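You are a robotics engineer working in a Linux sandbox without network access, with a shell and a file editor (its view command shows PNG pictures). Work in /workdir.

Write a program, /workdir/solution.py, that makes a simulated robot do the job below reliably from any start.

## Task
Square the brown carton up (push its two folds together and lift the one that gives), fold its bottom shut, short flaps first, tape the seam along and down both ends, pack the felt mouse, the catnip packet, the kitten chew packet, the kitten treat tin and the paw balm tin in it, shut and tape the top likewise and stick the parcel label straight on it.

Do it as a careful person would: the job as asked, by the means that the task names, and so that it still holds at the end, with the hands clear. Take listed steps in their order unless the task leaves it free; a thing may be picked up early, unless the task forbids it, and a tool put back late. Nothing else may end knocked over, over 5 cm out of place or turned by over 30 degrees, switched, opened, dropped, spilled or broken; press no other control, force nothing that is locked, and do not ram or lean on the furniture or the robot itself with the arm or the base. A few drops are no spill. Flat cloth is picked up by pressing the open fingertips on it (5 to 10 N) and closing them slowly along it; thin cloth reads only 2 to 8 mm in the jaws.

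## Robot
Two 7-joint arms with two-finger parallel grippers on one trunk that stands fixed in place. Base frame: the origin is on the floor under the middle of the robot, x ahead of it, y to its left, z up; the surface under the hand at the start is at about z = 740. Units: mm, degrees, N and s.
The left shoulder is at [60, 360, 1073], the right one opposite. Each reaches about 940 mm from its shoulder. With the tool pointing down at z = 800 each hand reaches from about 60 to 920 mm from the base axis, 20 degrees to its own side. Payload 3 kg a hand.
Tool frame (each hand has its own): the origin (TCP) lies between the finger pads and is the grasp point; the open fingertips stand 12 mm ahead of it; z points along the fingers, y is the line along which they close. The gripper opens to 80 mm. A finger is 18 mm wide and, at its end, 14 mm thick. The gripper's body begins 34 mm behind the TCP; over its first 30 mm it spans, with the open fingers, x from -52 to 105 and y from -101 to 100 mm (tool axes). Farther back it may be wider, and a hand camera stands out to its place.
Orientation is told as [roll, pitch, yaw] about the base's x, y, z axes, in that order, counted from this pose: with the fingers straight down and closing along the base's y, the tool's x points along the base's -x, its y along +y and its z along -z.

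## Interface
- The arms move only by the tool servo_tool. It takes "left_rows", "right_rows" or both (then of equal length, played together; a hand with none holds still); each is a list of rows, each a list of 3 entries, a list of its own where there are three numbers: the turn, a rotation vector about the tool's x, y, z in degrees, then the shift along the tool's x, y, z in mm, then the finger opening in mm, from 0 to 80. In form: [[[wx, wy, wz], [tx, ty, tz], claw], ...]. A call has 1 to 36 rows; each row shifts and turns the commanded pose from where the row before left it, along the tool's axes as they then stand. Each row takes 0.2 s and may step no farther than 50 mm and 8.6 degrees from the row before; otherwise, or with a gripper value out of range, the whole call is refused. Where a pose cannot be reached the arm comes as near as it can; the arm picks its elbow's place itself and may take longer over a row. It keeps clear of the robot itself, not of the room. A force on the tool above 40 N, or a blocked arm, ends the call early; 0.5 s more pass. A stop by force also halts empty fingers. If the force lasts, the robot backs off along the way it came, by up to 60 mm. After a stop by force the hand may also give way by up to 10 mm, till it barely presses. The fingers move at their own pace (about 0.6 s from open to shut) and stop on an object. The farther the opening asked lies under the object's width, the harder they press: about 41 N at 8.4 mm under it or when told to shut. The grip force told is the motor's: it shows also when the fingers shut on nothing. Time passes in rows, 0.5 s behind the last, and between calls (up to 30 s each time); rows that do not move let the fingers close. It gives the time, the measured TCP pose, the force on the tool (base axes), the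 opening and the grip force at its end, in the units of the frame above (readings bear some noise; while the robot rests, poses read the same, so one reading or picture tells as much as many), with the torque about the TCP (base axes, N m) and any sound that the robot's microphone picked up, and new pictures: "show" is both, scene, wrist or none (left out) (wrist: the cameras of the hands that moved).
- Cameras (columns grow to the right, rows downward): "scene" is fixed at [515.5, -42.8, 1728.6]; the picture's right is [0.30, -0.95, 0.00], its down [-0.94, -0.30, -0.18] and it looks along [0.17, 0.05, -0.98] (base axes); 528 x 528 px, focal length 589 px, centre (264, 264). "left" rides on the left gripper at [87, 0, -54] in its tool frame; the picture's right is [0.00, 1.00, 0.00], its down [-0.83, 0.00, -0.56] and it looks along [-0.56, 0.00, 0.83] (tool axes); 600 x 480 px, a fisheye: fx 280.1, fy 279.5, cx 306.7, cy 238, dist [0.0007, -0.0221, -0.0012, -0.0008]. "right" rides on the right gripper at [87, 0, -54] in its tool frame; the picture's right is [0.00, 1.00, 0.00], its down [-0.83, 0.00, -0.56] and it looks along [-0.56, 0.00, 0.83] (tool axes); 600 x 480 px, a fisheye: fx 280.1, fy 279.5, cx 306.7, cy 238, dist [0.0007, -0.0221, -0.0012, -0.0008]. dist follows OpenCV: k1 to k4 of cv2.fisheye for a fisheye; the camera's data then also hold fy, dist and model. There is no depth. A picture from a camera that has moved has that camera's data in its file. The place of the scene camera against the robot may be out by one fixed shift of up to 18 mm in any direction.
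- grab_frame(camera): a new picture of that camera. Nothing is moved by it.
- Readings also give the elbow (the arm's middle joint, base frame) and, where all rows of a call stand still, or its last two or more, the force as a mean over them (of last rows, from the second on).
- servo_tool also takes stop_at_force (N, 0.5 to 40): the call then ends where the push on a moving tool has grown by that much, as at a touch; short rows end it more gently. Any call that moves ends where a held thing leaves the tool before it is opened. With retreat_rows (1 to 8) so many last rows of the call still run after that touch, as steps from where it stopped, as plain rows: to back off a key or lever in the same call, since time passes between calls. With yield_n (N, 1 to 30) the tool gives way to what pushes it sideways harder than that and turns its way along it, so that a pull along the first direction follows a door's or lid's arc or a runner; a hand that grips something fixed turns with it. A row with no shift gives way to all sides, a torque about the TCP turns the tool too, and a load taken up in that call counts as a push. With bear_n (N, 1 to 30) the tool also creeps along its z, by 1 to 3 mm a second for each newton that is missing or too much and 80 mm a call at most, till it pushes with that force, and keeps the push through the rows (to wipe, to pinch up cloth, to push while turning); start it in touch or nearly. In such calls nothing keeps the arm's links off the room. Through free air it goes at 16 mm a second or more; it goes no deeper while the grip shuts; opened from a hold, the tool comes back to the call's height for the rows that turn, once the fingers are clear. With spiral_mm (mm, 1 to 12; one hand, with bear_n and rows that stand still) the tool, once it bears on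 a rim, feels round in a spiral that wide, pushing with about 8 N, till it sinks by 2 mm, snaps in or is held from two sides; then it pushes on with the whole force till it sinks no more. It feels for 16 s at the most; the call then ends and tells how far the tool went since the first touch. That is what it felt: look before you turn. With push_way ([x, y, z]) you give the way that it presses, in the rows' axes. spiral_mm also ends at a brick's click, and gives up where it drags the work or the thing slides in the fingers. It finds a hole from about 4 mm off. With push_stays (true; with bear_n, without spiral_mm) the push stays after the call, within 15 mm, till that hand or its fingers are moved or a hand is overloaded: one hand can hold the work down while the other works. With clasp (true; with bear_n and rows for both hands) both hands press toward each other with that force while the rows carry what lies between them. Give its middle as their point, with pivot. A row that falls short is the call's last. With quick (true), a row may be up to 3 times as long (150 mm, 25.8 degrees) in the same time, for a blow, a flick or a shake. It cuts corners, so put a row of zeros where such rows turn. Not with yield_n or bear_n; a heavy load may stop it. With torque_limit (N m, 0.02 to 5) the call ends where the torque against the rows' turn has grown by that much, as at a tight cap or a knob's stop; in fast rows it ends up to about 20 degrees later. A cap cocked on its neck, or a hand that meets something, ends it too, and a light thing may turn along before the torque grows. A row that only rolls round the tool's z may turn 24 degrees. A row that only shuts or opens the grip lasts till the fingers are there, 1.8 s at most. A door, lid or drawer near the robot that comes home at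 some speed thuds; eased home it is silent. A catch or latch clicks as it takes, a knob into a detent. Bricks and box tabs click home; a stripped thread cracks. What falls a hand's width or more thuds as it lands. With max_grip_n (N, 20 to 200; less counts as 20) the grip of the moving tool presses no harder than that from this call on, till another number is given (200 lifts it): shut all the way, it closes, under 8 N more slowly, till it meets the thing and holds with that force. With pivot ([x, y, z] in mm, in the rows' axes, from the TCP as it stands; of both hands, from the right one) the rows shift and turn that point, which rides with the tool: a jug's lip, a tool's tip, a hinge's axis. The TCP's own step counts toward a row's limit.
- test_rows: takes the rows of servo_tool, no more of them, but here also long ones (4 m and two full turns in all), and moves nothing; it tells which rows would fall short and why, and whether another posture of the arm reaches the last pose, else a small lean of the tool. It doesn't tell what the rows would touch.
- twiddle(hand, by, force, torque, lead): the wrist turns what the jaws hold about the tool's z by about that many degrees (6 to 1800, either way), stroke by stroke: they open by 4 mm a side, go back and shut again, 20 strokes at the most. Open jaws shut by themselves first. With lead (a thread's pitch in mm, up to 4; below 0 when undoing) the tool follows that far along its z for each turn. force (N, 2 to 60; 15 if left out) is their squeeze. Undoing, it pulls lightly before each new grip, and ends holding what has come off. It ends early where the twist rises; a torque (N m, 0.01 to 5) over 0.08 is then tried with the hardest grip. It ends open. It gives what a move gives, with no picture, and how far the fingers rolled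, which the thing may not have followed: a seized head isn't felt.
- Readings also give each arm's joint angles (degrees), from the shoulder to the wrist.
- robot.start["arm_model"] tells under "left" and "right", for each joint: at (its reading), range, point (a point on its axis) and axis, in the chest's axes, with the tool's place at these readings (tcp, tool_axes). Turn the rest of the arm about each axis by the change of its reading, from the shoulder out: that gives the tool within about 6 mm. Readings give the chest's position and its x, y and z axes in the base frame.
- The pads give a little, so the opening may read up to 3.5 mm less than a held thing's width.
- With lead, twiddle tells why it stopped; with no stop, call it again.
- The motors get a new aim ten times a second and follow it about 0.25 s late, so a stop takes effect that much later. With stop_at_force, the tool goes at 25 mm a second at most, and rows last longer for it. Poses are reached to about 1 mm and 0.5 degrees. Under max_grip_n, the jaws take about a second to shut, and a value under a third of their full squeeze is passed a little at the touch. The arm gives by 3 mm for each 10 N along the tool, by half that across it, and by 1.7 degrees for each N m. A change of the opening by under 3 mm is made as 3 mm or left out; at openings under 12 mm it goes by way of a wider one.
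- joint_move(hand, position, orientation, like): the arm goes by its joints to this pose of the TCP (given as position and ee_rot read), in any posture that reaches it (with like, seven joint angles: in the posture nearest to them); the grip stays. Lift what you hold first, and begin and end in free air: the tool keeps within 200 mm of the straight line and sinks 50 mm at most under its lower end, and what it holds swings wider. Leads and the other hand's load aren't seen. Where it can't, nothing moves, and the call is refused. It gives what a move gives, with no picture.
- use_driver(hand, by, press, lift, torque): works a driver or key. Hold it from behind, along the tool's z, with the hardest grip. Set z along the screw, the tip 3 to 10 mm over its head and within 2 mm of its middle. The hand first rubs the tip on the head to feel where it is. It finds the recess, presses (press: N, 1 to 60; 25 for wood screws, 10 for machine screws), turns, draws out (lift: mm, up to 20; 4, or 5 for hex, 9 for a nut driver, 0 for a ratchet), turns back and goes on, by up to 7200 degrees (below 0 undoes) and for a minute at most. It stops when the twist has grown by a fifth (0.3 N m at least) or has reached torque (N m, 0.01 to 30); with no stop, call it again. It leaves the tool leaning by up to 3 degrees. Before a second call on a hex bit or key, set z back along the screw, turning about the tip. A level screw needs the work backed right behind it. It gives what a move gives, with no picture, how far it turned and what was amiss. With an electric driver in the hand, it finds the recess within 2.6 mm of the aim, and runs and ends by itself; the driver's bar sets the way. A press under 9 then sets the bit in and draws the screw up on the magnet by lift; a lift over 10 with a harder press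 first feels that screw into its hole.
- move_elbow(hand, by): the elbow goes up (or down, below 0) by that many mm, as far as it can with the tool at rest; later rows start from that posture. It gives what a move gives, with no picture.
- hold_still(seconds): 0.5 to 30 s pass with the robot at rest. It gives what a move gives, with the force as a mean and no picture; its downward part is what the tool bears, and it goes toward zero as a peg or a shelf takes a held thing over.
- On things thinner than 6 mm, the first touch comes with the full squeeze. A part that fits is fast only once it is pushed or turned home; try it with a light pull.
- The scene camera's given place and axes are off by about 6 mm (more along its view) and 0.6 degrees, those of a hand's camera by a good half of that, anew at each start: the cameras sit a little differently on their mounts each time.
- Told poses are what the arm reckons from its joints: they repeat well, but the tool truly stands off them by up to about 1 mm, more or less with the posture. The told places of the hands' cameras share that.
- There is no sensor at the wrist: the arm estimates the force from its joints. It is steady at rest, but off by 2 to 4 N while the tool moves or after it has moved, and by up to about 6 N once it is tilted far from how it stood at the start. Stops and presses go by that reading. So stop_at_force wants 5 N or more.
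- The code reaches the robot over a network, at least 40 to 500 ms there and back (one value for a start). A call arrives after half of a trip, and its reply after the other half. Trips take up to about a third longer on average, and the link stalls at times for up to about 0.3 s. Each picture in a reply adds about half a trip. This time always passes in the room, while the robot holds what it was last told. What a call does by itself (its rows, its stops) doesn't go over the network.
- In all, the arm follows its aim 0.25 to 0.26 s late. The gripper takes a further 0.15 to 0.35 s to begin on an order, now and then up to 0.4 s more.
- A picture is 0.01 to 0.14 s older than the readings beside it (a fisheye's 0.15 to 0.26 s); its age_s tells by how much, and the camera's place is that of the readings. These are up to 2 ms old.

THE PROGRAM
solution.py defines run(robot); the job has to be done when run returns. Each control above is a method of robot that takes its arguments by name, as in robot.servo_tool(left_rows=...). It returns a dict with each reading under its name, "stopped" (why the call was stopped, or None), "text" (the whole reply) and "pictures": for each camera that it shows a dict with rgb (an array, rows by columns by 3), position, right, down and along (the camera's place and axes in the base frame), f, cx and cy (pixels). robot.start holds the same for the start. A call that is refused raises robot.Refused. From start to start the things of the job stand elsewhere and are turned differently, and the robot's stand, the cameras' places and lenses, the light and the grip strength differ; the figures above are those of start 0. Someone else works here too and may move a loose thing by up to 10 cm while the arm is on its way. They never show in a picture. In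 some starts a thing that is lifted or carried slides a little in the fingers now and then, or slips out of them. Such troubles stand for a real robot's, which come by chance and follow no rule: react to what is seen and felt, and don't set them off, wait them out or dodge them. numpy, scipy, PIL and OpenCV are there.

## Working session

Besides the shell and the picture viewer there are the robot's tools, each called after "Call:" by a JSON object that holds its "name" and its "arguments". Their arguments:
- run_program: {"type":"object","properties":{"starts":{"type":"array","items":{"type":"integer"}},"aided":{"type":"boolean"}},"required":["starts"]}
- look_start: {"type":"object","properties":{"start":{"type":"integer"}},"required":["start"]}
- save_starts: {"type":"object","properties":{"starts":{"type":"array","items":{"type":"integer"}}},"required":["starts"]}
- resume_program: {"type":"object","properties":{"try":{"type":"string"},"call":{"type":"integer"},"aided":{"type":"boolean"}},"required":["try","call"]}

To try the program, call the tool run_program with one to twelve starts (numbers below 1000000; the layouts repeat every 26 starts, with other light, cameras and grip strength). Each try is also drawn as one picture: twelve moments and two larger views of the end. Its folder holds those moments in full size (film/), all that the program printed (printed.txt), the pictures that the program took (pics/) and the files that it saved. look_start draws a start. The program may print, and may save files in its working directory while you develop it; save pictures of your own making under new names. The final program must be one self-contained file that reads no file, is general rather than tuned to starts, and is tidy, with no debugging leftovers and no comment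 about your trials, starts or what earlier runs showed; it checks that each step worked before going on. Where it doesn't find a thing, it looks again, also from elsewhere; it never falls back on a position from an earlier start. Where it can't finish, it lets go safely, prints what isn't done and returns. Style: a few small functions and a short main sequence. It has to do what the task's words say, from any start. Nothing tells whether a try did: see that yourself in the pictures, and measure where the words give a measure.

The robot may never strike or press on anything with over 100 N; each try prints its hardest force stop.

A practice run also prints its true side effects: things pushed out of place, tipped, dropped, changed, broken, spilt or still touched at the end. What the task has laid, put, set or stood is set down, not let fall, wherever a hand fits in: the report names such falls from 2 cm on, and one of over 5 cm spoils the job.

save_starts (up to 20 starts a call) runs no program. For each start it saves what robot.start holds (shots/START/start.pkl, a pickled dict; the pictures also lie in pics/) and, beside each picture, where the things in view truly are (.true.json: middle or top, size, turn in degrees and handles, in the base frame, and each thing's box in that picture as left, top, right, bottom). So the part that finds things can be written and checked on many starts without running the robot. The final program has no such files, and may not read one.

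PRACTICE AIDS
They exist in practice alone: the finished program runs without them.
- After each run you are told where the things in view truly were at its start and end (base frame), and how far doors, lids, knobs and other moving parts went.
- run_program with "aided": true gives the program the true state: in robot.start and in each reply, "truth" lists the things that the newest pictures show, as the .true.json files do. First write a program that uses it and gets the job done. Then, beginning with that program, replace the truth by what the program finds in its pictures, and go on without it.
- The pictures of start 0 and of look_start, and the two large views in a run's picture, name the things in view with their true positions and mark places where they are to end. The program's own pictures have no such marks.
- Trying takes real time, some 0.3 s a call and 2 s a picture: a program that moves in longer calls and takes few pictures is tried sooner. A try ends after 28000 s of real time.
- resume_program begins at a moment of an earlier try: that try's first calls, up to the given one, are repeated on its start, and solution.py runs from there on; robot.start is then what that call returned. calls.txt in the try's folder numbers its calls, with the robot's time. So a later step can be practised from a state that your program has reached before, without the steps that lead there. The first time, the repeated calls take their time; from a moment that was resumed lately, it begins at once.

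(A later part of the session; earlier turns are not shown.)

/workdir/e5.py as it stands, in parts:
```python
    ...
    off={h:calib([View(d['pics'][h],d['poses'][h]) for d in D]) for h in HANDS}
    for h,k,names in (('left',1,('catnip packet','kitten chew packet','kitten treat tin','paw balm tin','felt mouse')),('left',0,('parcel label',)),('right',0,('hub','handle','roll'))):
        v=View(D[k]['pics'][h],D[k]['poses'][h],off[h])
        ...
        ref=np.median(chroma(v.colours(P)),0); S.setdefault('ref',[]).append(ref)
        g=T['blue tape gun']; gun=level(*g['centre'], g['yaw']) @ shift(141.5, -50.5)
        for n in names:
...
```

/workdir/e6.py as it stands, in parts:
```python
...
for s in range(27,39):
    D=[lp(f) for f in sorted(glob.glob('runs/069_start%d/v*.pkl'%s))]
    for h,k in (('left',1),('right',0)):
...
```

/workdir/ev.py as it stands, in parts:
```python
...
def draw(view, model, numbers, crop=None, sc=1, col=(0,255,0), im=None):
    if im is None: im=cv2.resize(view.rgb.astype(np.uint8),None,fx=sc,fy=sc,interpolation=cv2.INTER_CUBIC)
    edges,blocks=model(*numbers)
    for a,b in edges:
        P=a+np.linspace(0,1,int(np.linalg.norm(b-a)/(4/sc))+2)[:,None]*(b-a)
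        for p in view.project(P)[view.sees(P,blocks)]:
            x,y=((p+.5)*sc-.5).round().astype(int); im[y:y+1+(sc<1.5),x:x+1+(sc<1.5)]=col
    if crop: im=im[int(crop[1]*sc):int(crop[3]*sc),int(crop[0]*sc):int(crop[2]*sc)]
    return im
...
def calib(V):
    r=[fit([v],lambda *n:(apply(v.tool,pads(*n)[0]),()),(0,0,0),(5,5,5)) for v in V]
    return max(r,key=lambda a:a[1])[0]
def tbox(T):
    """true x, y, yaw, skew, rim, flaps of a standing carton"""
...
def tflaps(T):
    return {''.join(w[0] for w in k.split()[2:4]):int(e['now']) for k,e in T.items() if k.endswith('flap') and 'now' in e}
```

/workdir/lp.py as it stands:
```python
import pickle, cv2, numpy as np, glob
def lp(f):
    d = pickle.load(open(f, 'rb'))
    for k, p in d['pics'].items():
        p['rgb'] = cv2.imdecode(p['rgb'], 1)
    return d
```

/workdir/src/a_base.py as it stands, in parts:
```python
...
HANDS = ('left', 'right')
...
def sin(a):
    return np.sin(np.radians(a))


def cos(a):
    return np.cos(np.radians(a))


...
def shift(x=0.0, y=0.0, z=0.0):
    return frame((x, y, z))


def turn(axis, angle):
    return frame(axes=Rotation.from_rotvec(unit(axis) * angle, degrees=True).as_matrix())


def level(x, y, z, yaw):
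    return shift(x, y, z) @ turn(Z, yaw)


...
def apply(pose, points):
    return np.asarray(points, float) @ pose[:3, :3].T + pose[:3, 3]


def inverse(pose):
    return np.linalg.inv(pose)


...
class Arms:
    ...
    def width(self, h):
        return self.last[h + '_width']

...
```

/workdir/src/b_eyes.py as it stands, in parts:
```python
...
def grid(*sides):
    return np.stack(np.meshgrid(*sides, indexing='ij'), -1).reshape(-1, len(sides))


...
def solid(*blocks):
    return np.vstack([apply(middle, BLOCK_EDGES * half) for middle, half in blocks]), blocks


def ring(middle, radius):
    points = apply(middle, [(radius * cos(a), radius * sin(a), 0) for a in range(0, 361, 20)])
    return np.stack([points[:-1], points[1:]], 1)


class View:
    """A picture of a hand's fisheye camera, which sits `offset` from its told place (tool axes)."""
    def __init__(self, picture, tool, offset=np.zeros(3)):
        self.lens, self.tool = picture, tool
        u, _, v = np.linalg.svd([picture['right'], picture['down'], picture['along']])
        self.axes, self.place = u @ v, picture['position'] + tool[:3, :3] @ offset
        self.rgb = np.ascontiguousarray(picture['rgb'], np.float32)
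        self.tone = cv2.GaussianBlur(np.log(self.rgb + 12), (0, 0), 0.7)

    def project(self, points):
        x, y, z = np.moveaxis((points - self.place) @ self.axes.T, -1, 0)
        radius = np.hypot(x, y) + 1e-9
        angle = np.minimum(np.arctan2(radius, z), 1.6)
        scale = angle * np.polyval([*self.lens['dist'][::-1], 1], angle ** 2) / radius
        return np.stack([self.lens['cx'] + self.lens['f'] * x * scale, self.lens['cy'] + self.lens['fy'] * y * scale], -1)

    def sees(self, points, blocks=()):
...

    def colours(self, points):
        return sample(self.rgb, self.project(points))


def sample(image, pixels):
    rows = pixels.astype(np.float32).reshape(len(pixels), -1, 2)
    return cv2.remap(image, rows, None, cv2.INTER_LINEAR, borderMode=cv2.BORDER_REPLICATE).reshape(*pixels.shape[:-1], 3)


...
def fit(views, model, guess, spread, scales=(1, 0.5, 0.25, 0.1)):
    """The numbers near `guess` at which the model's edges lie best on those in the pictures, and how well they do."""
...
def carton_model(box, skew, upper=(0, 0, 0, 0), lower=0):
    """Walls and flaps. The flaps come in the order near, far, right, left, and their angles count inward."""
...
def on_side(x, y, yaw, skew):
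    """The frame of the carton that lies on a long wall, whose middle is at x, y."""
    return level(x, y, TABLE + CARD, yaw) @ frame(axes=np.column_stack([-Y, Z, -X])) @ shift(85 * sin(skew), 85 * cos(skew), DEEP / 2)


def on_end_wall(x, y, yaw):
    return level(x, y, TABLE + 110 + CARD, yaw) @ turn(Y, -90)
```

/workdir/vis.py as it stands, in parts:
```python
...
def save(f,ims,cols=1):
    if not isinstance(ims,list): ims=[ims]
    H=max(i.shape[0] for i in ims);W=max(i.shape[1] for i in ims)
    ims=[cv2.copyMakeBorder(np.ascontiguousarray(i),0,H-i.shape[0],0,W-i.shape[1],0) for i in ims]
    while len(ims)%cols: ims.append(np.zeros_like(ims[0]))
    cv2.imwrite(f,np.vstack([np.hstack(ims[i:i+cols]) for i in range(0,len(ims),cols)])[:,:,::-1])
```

View /workdir/v/a.png

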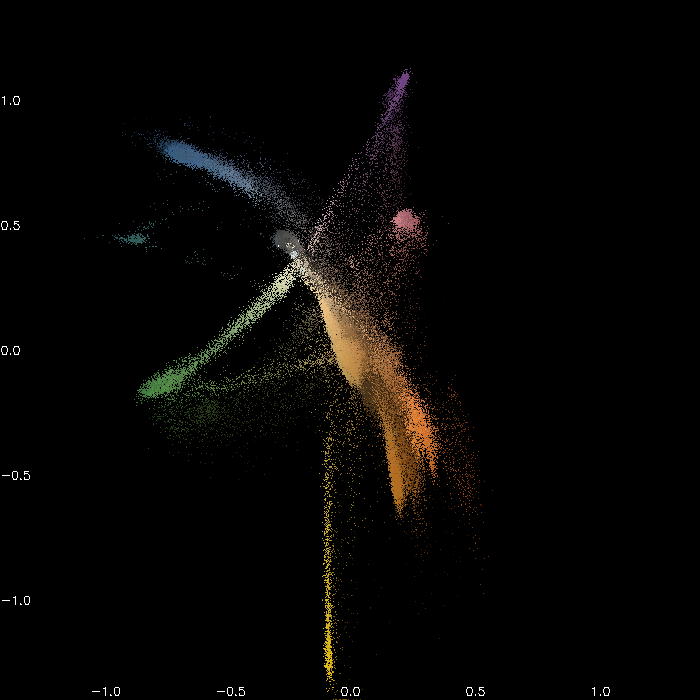

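```bash
cd /workdir && python3 - <<'EOF'
s=open('src/b_eyes.py').read()
a=s.index("    def colours(self")
b=s.index("def sample(")
s=s[:a]+'''    def tints(self, points):
        """How red and how blue the points look, against green and against what most of them look like."""
        tone = sample(self.tone, self.project(points))
        tints = tone[..., ::2] - tone[..., 1:2]
        return tints - np.median(tints[self.sees(points)], axis=0)

    def patches(self, tint, z):
        """The patches of a colour at a height over the table, largest first: x, y, direction, length and width."""
        points = grid(range(440, 920, 2), range(-640, 520, 2), (z,)).reshape(240, -1, 3)
        tints = self.tints(points)
        mask = np.uint8(((tint[0] < tints) & (tints < tint[1])).all(-1) & self.sees(points))
        for step, size in ((cv2.MORPH_CLOSE, 9), (cv2.MORPH_OPEN, 7)):
            mask = cv2.morphologyEx(mask, step, cv2.getStructuringElement(cv2.MORPH_ELLIPSE, (size, size)))
        found = []
        for outline in sorted(cv2.findContours(mask, cv2.RETR_EXTERNAL, cv2.CHAIN_APPROX_NONE)[0], key=cv2.contourArea, reverse=True):
            (column, row), (across, down), angle = cv2.minAreaRect(outline)
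            found.append((440 + 2 * row, 2 * column - 640, 90 * (across > down) - angle, 2 * max(across, down), 2 * min(across, down)))
        return found


'''+s[b:]
s=s.replace('''        self.rgb = np.ascontiguousarray(picture['rgb'], np.float32)
        self.tone = cv2.GaussianBlur(np.log(self.rgb + 12), (0, 0), 0.7)''','''        self.tone = cv2.GaussianBlur(np.log(np.ascontiguousarray(picture['rgb'], np.float32) + 10), (0, 0), 0.7)''')
s+='''def gun_model(x, y, yaw):
    gun = level(x, y, 779, yaw)
    edges, blocks = solid((gun @ shift(-232, 33.5), (64, 10, 13)))
    return np.vstack([edges, ring(gun @ shift(-105, 58, 24), 55), ring(gun @ shift(-105, 58, 25), 37.5), ring(gun @ shift(z=26), 12)]), blocks


def feeder_model(x, y, yaw):
    label = level(x, y, 825, yaw)
    return solid((label, (57, 38, 0.01)), (label @ shift(32, 0, -39), (53, 60, 36)))


def good_model(good, x, y, yaw, floor):
    top = level(x, y, floor + good.height, yaw)
    if good.length == good.width:
        return ring(top, good.width / 2 + 0.5), ()
    return solid((top @ shift(z=-good.height / 2), np.array([good.length, good.width, good.height]) / 2))


'''
open('src/b_eyes.py','w').write(s)
e=open('ev.py').read().replace("view.rgb.astype(np.uint8)","view.lens['rgb']"); open('ev.py','w').write(e)
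EOF
cat > e7.py <<'EOF'
exec(open('ev.py').read())
Good = namedtuple('Good', 'name length width height tint')
GOODS = (Good('catnip packet', 84, 44, 32, ((-1.2, -0.6), (-0.42, 0.15))), Good('paw balm tin', 42, 42, 28, ((-0.25, -2), (0.05, -0.5))),
         Good('felt mouse', 62, 28, 25, ((0.1, 0.33), (0.4, 0.68))), Good('kitten chew packet', 74, 50, 34, ((0.22, -0.7), (0.6, -0.12))),
         Good('kitten treat tin', 50, 50, 42, ((0.05, 0.7), (0.35, 1.4))))
BLUE=((-1.2,0.56),(-0.42,1.2))
ims=[]
for s in range(27,39):
    D=[lp(f) for f in sorted(glob.glob('runs/069_start%d/v*.pkl'%s))]
    T={}
    for d in D: T.update(d['truth'])
    off={h:calib([View(d['pics'][h],d['poses'][h]) for d in D]) for h in HANDS}
    V=[{h:View(d['pics'][h],d['poses'][h],off[h]) for h in HANDS} for d in D]
    o=[]
    v=V[1]['left']
    for g in GOODS:
        e=T[g.name]; t=np.array([*e['centre'][:2],e['yaw']]); w=lambda d:np.array([d[0],d[1],(d[2]+90)%180-90 if g.length!=g.width else 0])
        P=v.patches(g.tint,750+g.height*(.5 if 'mouse' in g.name else .8))
        if 'mouse' in g.name: o.append('%s %s'%(w(np.array(P[0][:3])-t),np.array(P[0][3:]))); continue
        R=[fit([v],lambda *n:good_model(g,*n,750),p[:3],(6,6,8)) for p in P[:3] if p[3]<130]
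        R.sort(key=lambda r:-r[1]); o.append('%s %s'%(w(R[0][0]-t),[int(r[1]*100) for r in R]))
    print(s,*o)
    g=T['blue tape gun']; gun=level(*g['centre'], g['yaw']) @ shift(141.5, -50.5); o=[]
    for k in (0,1):
        v=V[k]['right']; P=v.patches(BLUE,800)
        hub=[p for p in P if 60<p[4] and p[3]<95]; hd=[p for p in P if p[4]<50 and p[3]>70]
        if not(hub and hd): o.append(np.array(P)); continue
        yaw=np.degrees(np.arctan2(hub[0][1]-hd[0][1],hub[0][0]-hd[0][0]))-11
        n,q=fit([v],gun_model,(*(level(*hub[0][:2],0,yaw)@shift(105,-58))[:2,3],yaw),(5,7,3))
        G=level(*n[:2],779,n[2]); o.append('%s %.1f q%.2f'%((inverse(gun@shift(-186,33.5))@G@shift(-186,33.5))[:2,3],n[2]-g['yaw'],q))
    e=T['parcel label']; t=np.array([*e['centre'][:2],e['yaw']+90]); v=V[0]['left']
    R=sorted([fit([v],feeder_model,(*g,0),(20,20,6),(1,.4)) for g in grid((560,600,640),(220,265,310,355))],key=lambda r:-r[1]); n,q=fit([v],feeder_model,R[0][0],(4,4,2))
    print('    gun',*o,'label',n-t,'%.2f'%q,[(int(np.linalg.norm(r[0]-t)),int(100*r[1])) for r in R[:5]])
    if s<30: ims+=[draw(v,feeder_model,n,(170,0,440,300),2.2)]
vis.save('v/a.png',ims,3)
EOF
time python3 e7.py 2>&1 | sed 's/np.float64//g'
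```

```text
27 [-3.  -3.1 -0.6] [26] [-5.1 -3.8  0. ] [18] [18.8 -3.7 -5.2] [68.1 27.9] [-16.  -36.7  77.3] [7] [-4.4 -2.7  0. ] [24]
    gun [3.2 0.7] 1.6 q0.28 [2.8 1.1] 1.0 q0.30 label [-1.9 -2.4  0.3] 0.46 [(3, 45), (3, 45), (3, 44), (2, 44), (33, 30)]
28 [-0.2 -1.6  0.8] [30] [-1.2 -1.1  0. ] [17] [20. -3.  1.] [68. 28.] [-0.7 -2.   0.2] [24] [-2.4 -0.1  0. ] [21]
    gun [1.2 1.2] 0.7 q0.29 [1.8 0.8] 1.3 q0.31 label [ 0.1 -1.6  0.5] 0.43 [(1, 42), (1, 42), (1, 41), (1, 41), (1, 41)]
29 [-0.3  0.2 -0.4] [31] [-0.5  1.1  0. ] [19] [20.  1.  0.] [70. 28.] [ 0.5  0.2 -0.4] [27] [-3.9  1.5  0. ] [22]
    gun [-2.1 -1.5] 1.5 q0.33 [ 1.5 -0.9] 1.2 q0.33 label [-0.6  0.5 -0.3] 0.47 [(0, 46), (0, 46), (0, 46), (0, 46), (35, 31)]
30 [ 0.9  0.4 -0.2] [30] [-0.3  1.2  0. ] [21] [21.  1.  0.] [68. 28.] [1.  0.3 0.6] [26] [-0.5 -0.2  0. ] [24]
    gun [ 1.5 -1.1] 1.7 q0.31 [1.5 1.2] 1.1 q0.33 label [-0.4 -0.  -0.2] 0.46 [(0, 46), (0, 46), (0, 46), (0, 45), (26, 29)]
31 [-1.5 -2.3 -0.6] [30] [-2.8 -0.6  0. ] [19] [18. -3.  0.] [70. 28.] [-1.2 -1.6 -0.4] [26] [-2.2 -2.1  0. ] [26]
    gun [0.2 2.1] 0.5 q0.30 [-0.7 -0.8] 1.3 q0.30 label [-1.6 -2.5  0.2] 0.43 [(3, 42), (2, 42), (2, 41), (3, 41), (28, 25)]
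32 [ 0.1 -1.7 -0.2] [28] [-1.   0.1  0. ] [19] [19.  0.  0.] [68. 26.] [ 0.9 -0.4 -0.7] [24] [-3.4 -0.9  0. ] [22]
    gun [ 1.8 -0.7] 2.0 q0.33 [1.3 1.9] 1.1 q0.34 label [-0.4 -0.3 -0.2] 0.46 [(0, 45), (0, 45), (0, 44), (0, 44), (0, 42)]
33 [-0.2  1.6  0. ] [23] [-1.3 -0.4  0. ] [15] [19.  1.  0.] [68. 28.] [ -1.8 -20.4  -2.3] [16] [-2.9  0.1  0. ] [21]
    gun [4. 0.] 2.4 q0.30 [1.2 2.8] 1.8 q0.32 label [-1.4  0.9 -0.5] 0.39 [(1, 38), (2, 38), (1, 38), (1, 38), (2, 33)]
34 [-2.5 -0.8 -0.3] [26] [-3.7 -0.7  0. ] [16] [18.  0.  0.] [70. 26.] [-2.1 -0.6 -0. ] [22] [-3.5 -0.5  0. ] [25]
    gun [ 0.8 -0.8] 0.3 q0.30 [ 3.5 -0.6] 0.4 q0.32 label [-1.4 -0.5 -0.1] 0.42 [(1, 41), (1, 41), (0, 41), (1, 40), (60, 17)]
35 [ 0.3 -2.2 -0.5] [24] [-2.  -1.2  0. ] [16] [19. -1.  0.] [68. 28.] [ 0.1 -1.4 -0. ] [21] [ 1.4 -2.3  0. ] [22]
    gun [4.6 1.1] 1.5 q0.32 [2.7 1.7] 1.6 q0.32 label [ 0.4 -1.5 -0.4] 0.40 [(1, 40), (1, 39), (1, 39), (1, 38), (59, 19)]
36 [1.3 0.7 0.5] [28] [0.8 1.  0. ] [17] [21.  1.  0.] [68. 28.] [  0.2 -21.1   2.8] [21, 6] [-2.3  1.3  0. ] [20]
    gun [ 3.4 -0.1] 1.1 q0.32 [1.4 2.7] 0.6 q0.30 label [0.5 0.7 0.4] 0.44 [(1, 43), (0, 42), (1, 42), (0, 42), (1, 41)]
37 [-1.   0.6 -0.1] [26] [-0.3 -5.   0. ] [14] [19.  1.  0.] [68. 28.] [-1.5  0.5 -0.1] [22] [-4.7  2.7  0. ] [20]
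    gun [0.6 0.4] 1.0 q0.30 [[ 718. -465.    0.   68.   50.]
 [ 562. -495.    0.   56.   18.]] label [-0.5  0.4  0.3] 0.40 [(1, 39), (0, 39), (0, 39), (0, 39), (1, 35)]
38 [-1.6 -1.9  0.5] [29] [-3.1 -1.3  0. ] [17] [19. -2.  0.] [72. 30.] [-1.1 -0.6 -0. ] [26] [-1.3 -2.7  0. ] [22]
    gun [ 1.1 -1.3] 0.5 q0.28 [[ 767.4 -470.8  -12.8   60.7   26.2]] label [ 0.2 -2.1 -0.2] 0.40 [(2, 39), (2, 39), (2, 39), (2, 39), (2, 38)]
real	0m8.387s
user	0m7.775s
sys	0m0.288s
```

View /workdir/v/a.png

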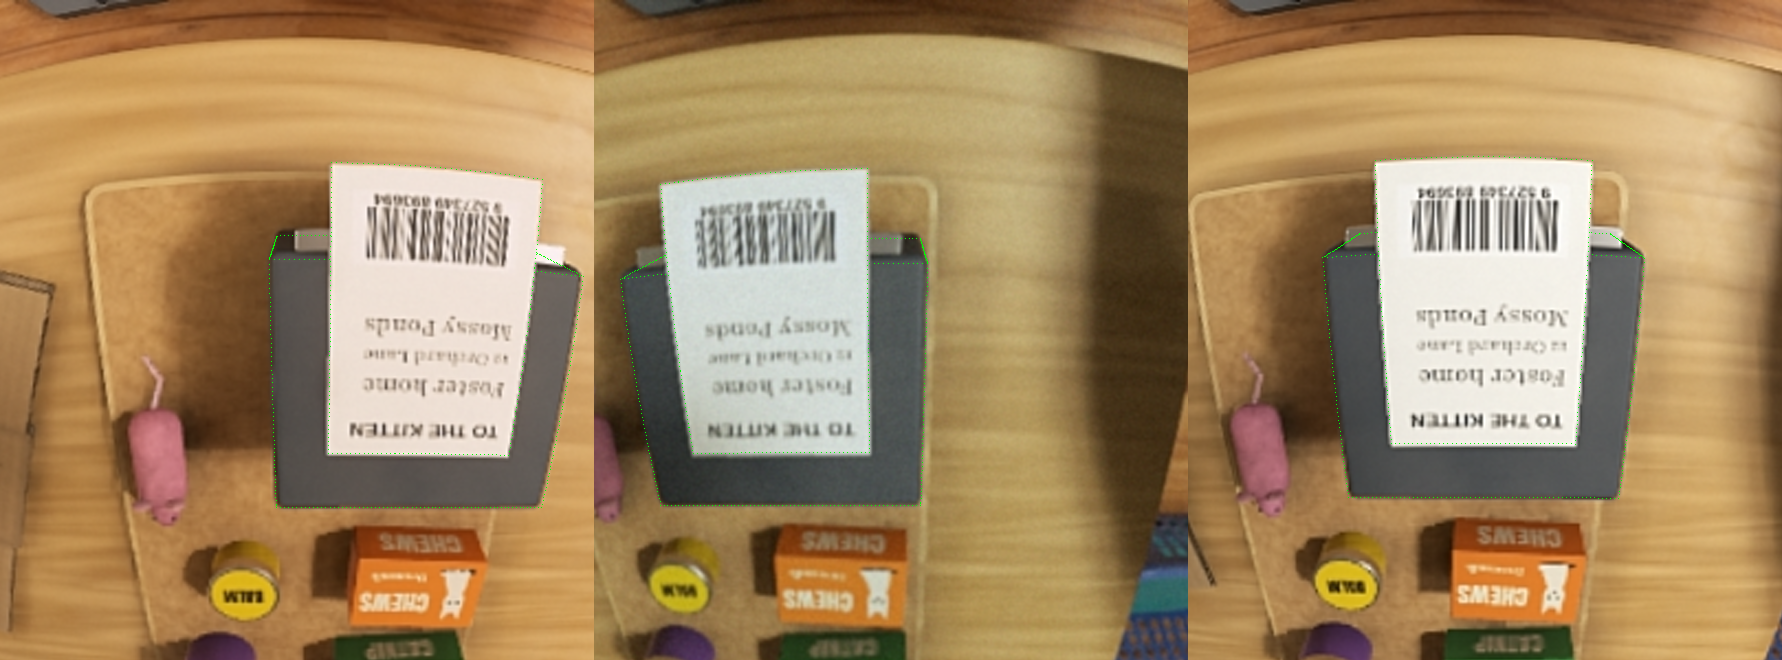

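```bash
cd /workdir
cat > e8.py <<'EOF'
exec(open('ev.py').read())
off={'left':np.array([-1.1,-0.2,1]),'right':np.array([-5.9,-1,7.1])}
ims=[]
def views(f):
    d=lp(f); return d,[View(d['pics'][h],d['poses'][h],off[h]) for h in HANDS if h in d['pics']]
d,V=views('runs/043_start104/v003_tube.pkl'); T=d['truth']
def tube(x,y,yaw,skew): return carton_model(on_side(x,y,yaw,skew),skew)
n,q=fit(V,tube,(660,-105,0,8),(12,12,4,6)); print(n,q,T['brown carton']['centre'],T['brown carton']['yaw'],T['brown carton back bottom flap']['centre'],apply(on_side(*n),(85*sin(n[3]),85*cos(n[3])+1.8,43.3)))
ims+=[draw(v,tube,n,(30,0,570,400),1.1) for v in V]
d,V=views('runs/051_start104/v001_lying.pkl'); T=d['truth']
def lying(x,y,yaw,skew,*fl): return carton_model(on_end_wall(x,y,yaw)@turn(Z,skew),skew,fl,90)
n,q=fit(V,lying,(600,-120,0,-2,0,0,0,0),(15,12,4,2,4,4,4,4)); print(n,q,T['brown carton']['centre'],T['brown carton']['yaw'],T['brown carton back top flap']['centre'],tflaps(T))
ims+=[draw(v,lying,n,(30,0,570,400),1.1) for v in V][:1]
for f in ('v003','v005'):
    d,V=views('runs/063_start104/%s_taped.pkl'%f); t,rim=tbox(d['truth'])
    def m(x,y,yaw,skew): return carton_model(level(x,y,832.5,yaw),skew,(90,)*4,90)
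    n,q=fit(V,m,t+(5,-5,2,0),(8,8,3,2)); print(n-t,q); ims+=[draw(v,m,n,(30,0,570,400),1.1) for v in V]
d=lp('runs/069_start29/v002_second.pkl'); ims.append(cv2.resize(d['pics']['left']['rgb'][110:270,170:386],None,fx=2.75,fy=2.75,interpolation=cv2.INTER_CUBIC))
vis.save('v/a.png',ims,3)
EOF
python3 e8.py
```

```text
[ 654.6 -105.7   -0.4    8.8] 0.1708667659271235 [658.0, -104.0, 742.0] -90.0 [569.0, -131.0, 913.0] [ 565.6 -131.3  913.4]
[ 643.1 -118.9   -0.    -2.3   -1.1   -0.1   -1.3    0.7] 0.2316953853705877 [689.0, -204.0, 853.0] 90.0 [599.0, -31.0, 854.0] {'lt': 0, 'bt': 0, 'lb': 89, 'ft': 0, 'bb': 90, 'fb': 90, 'rb': 89}
[-0.3 -2.4 -0.1 -0.8] 0.14016155958913504
[ 0.9  1.1  0.4 -0.5] 0.14087684129582115
```

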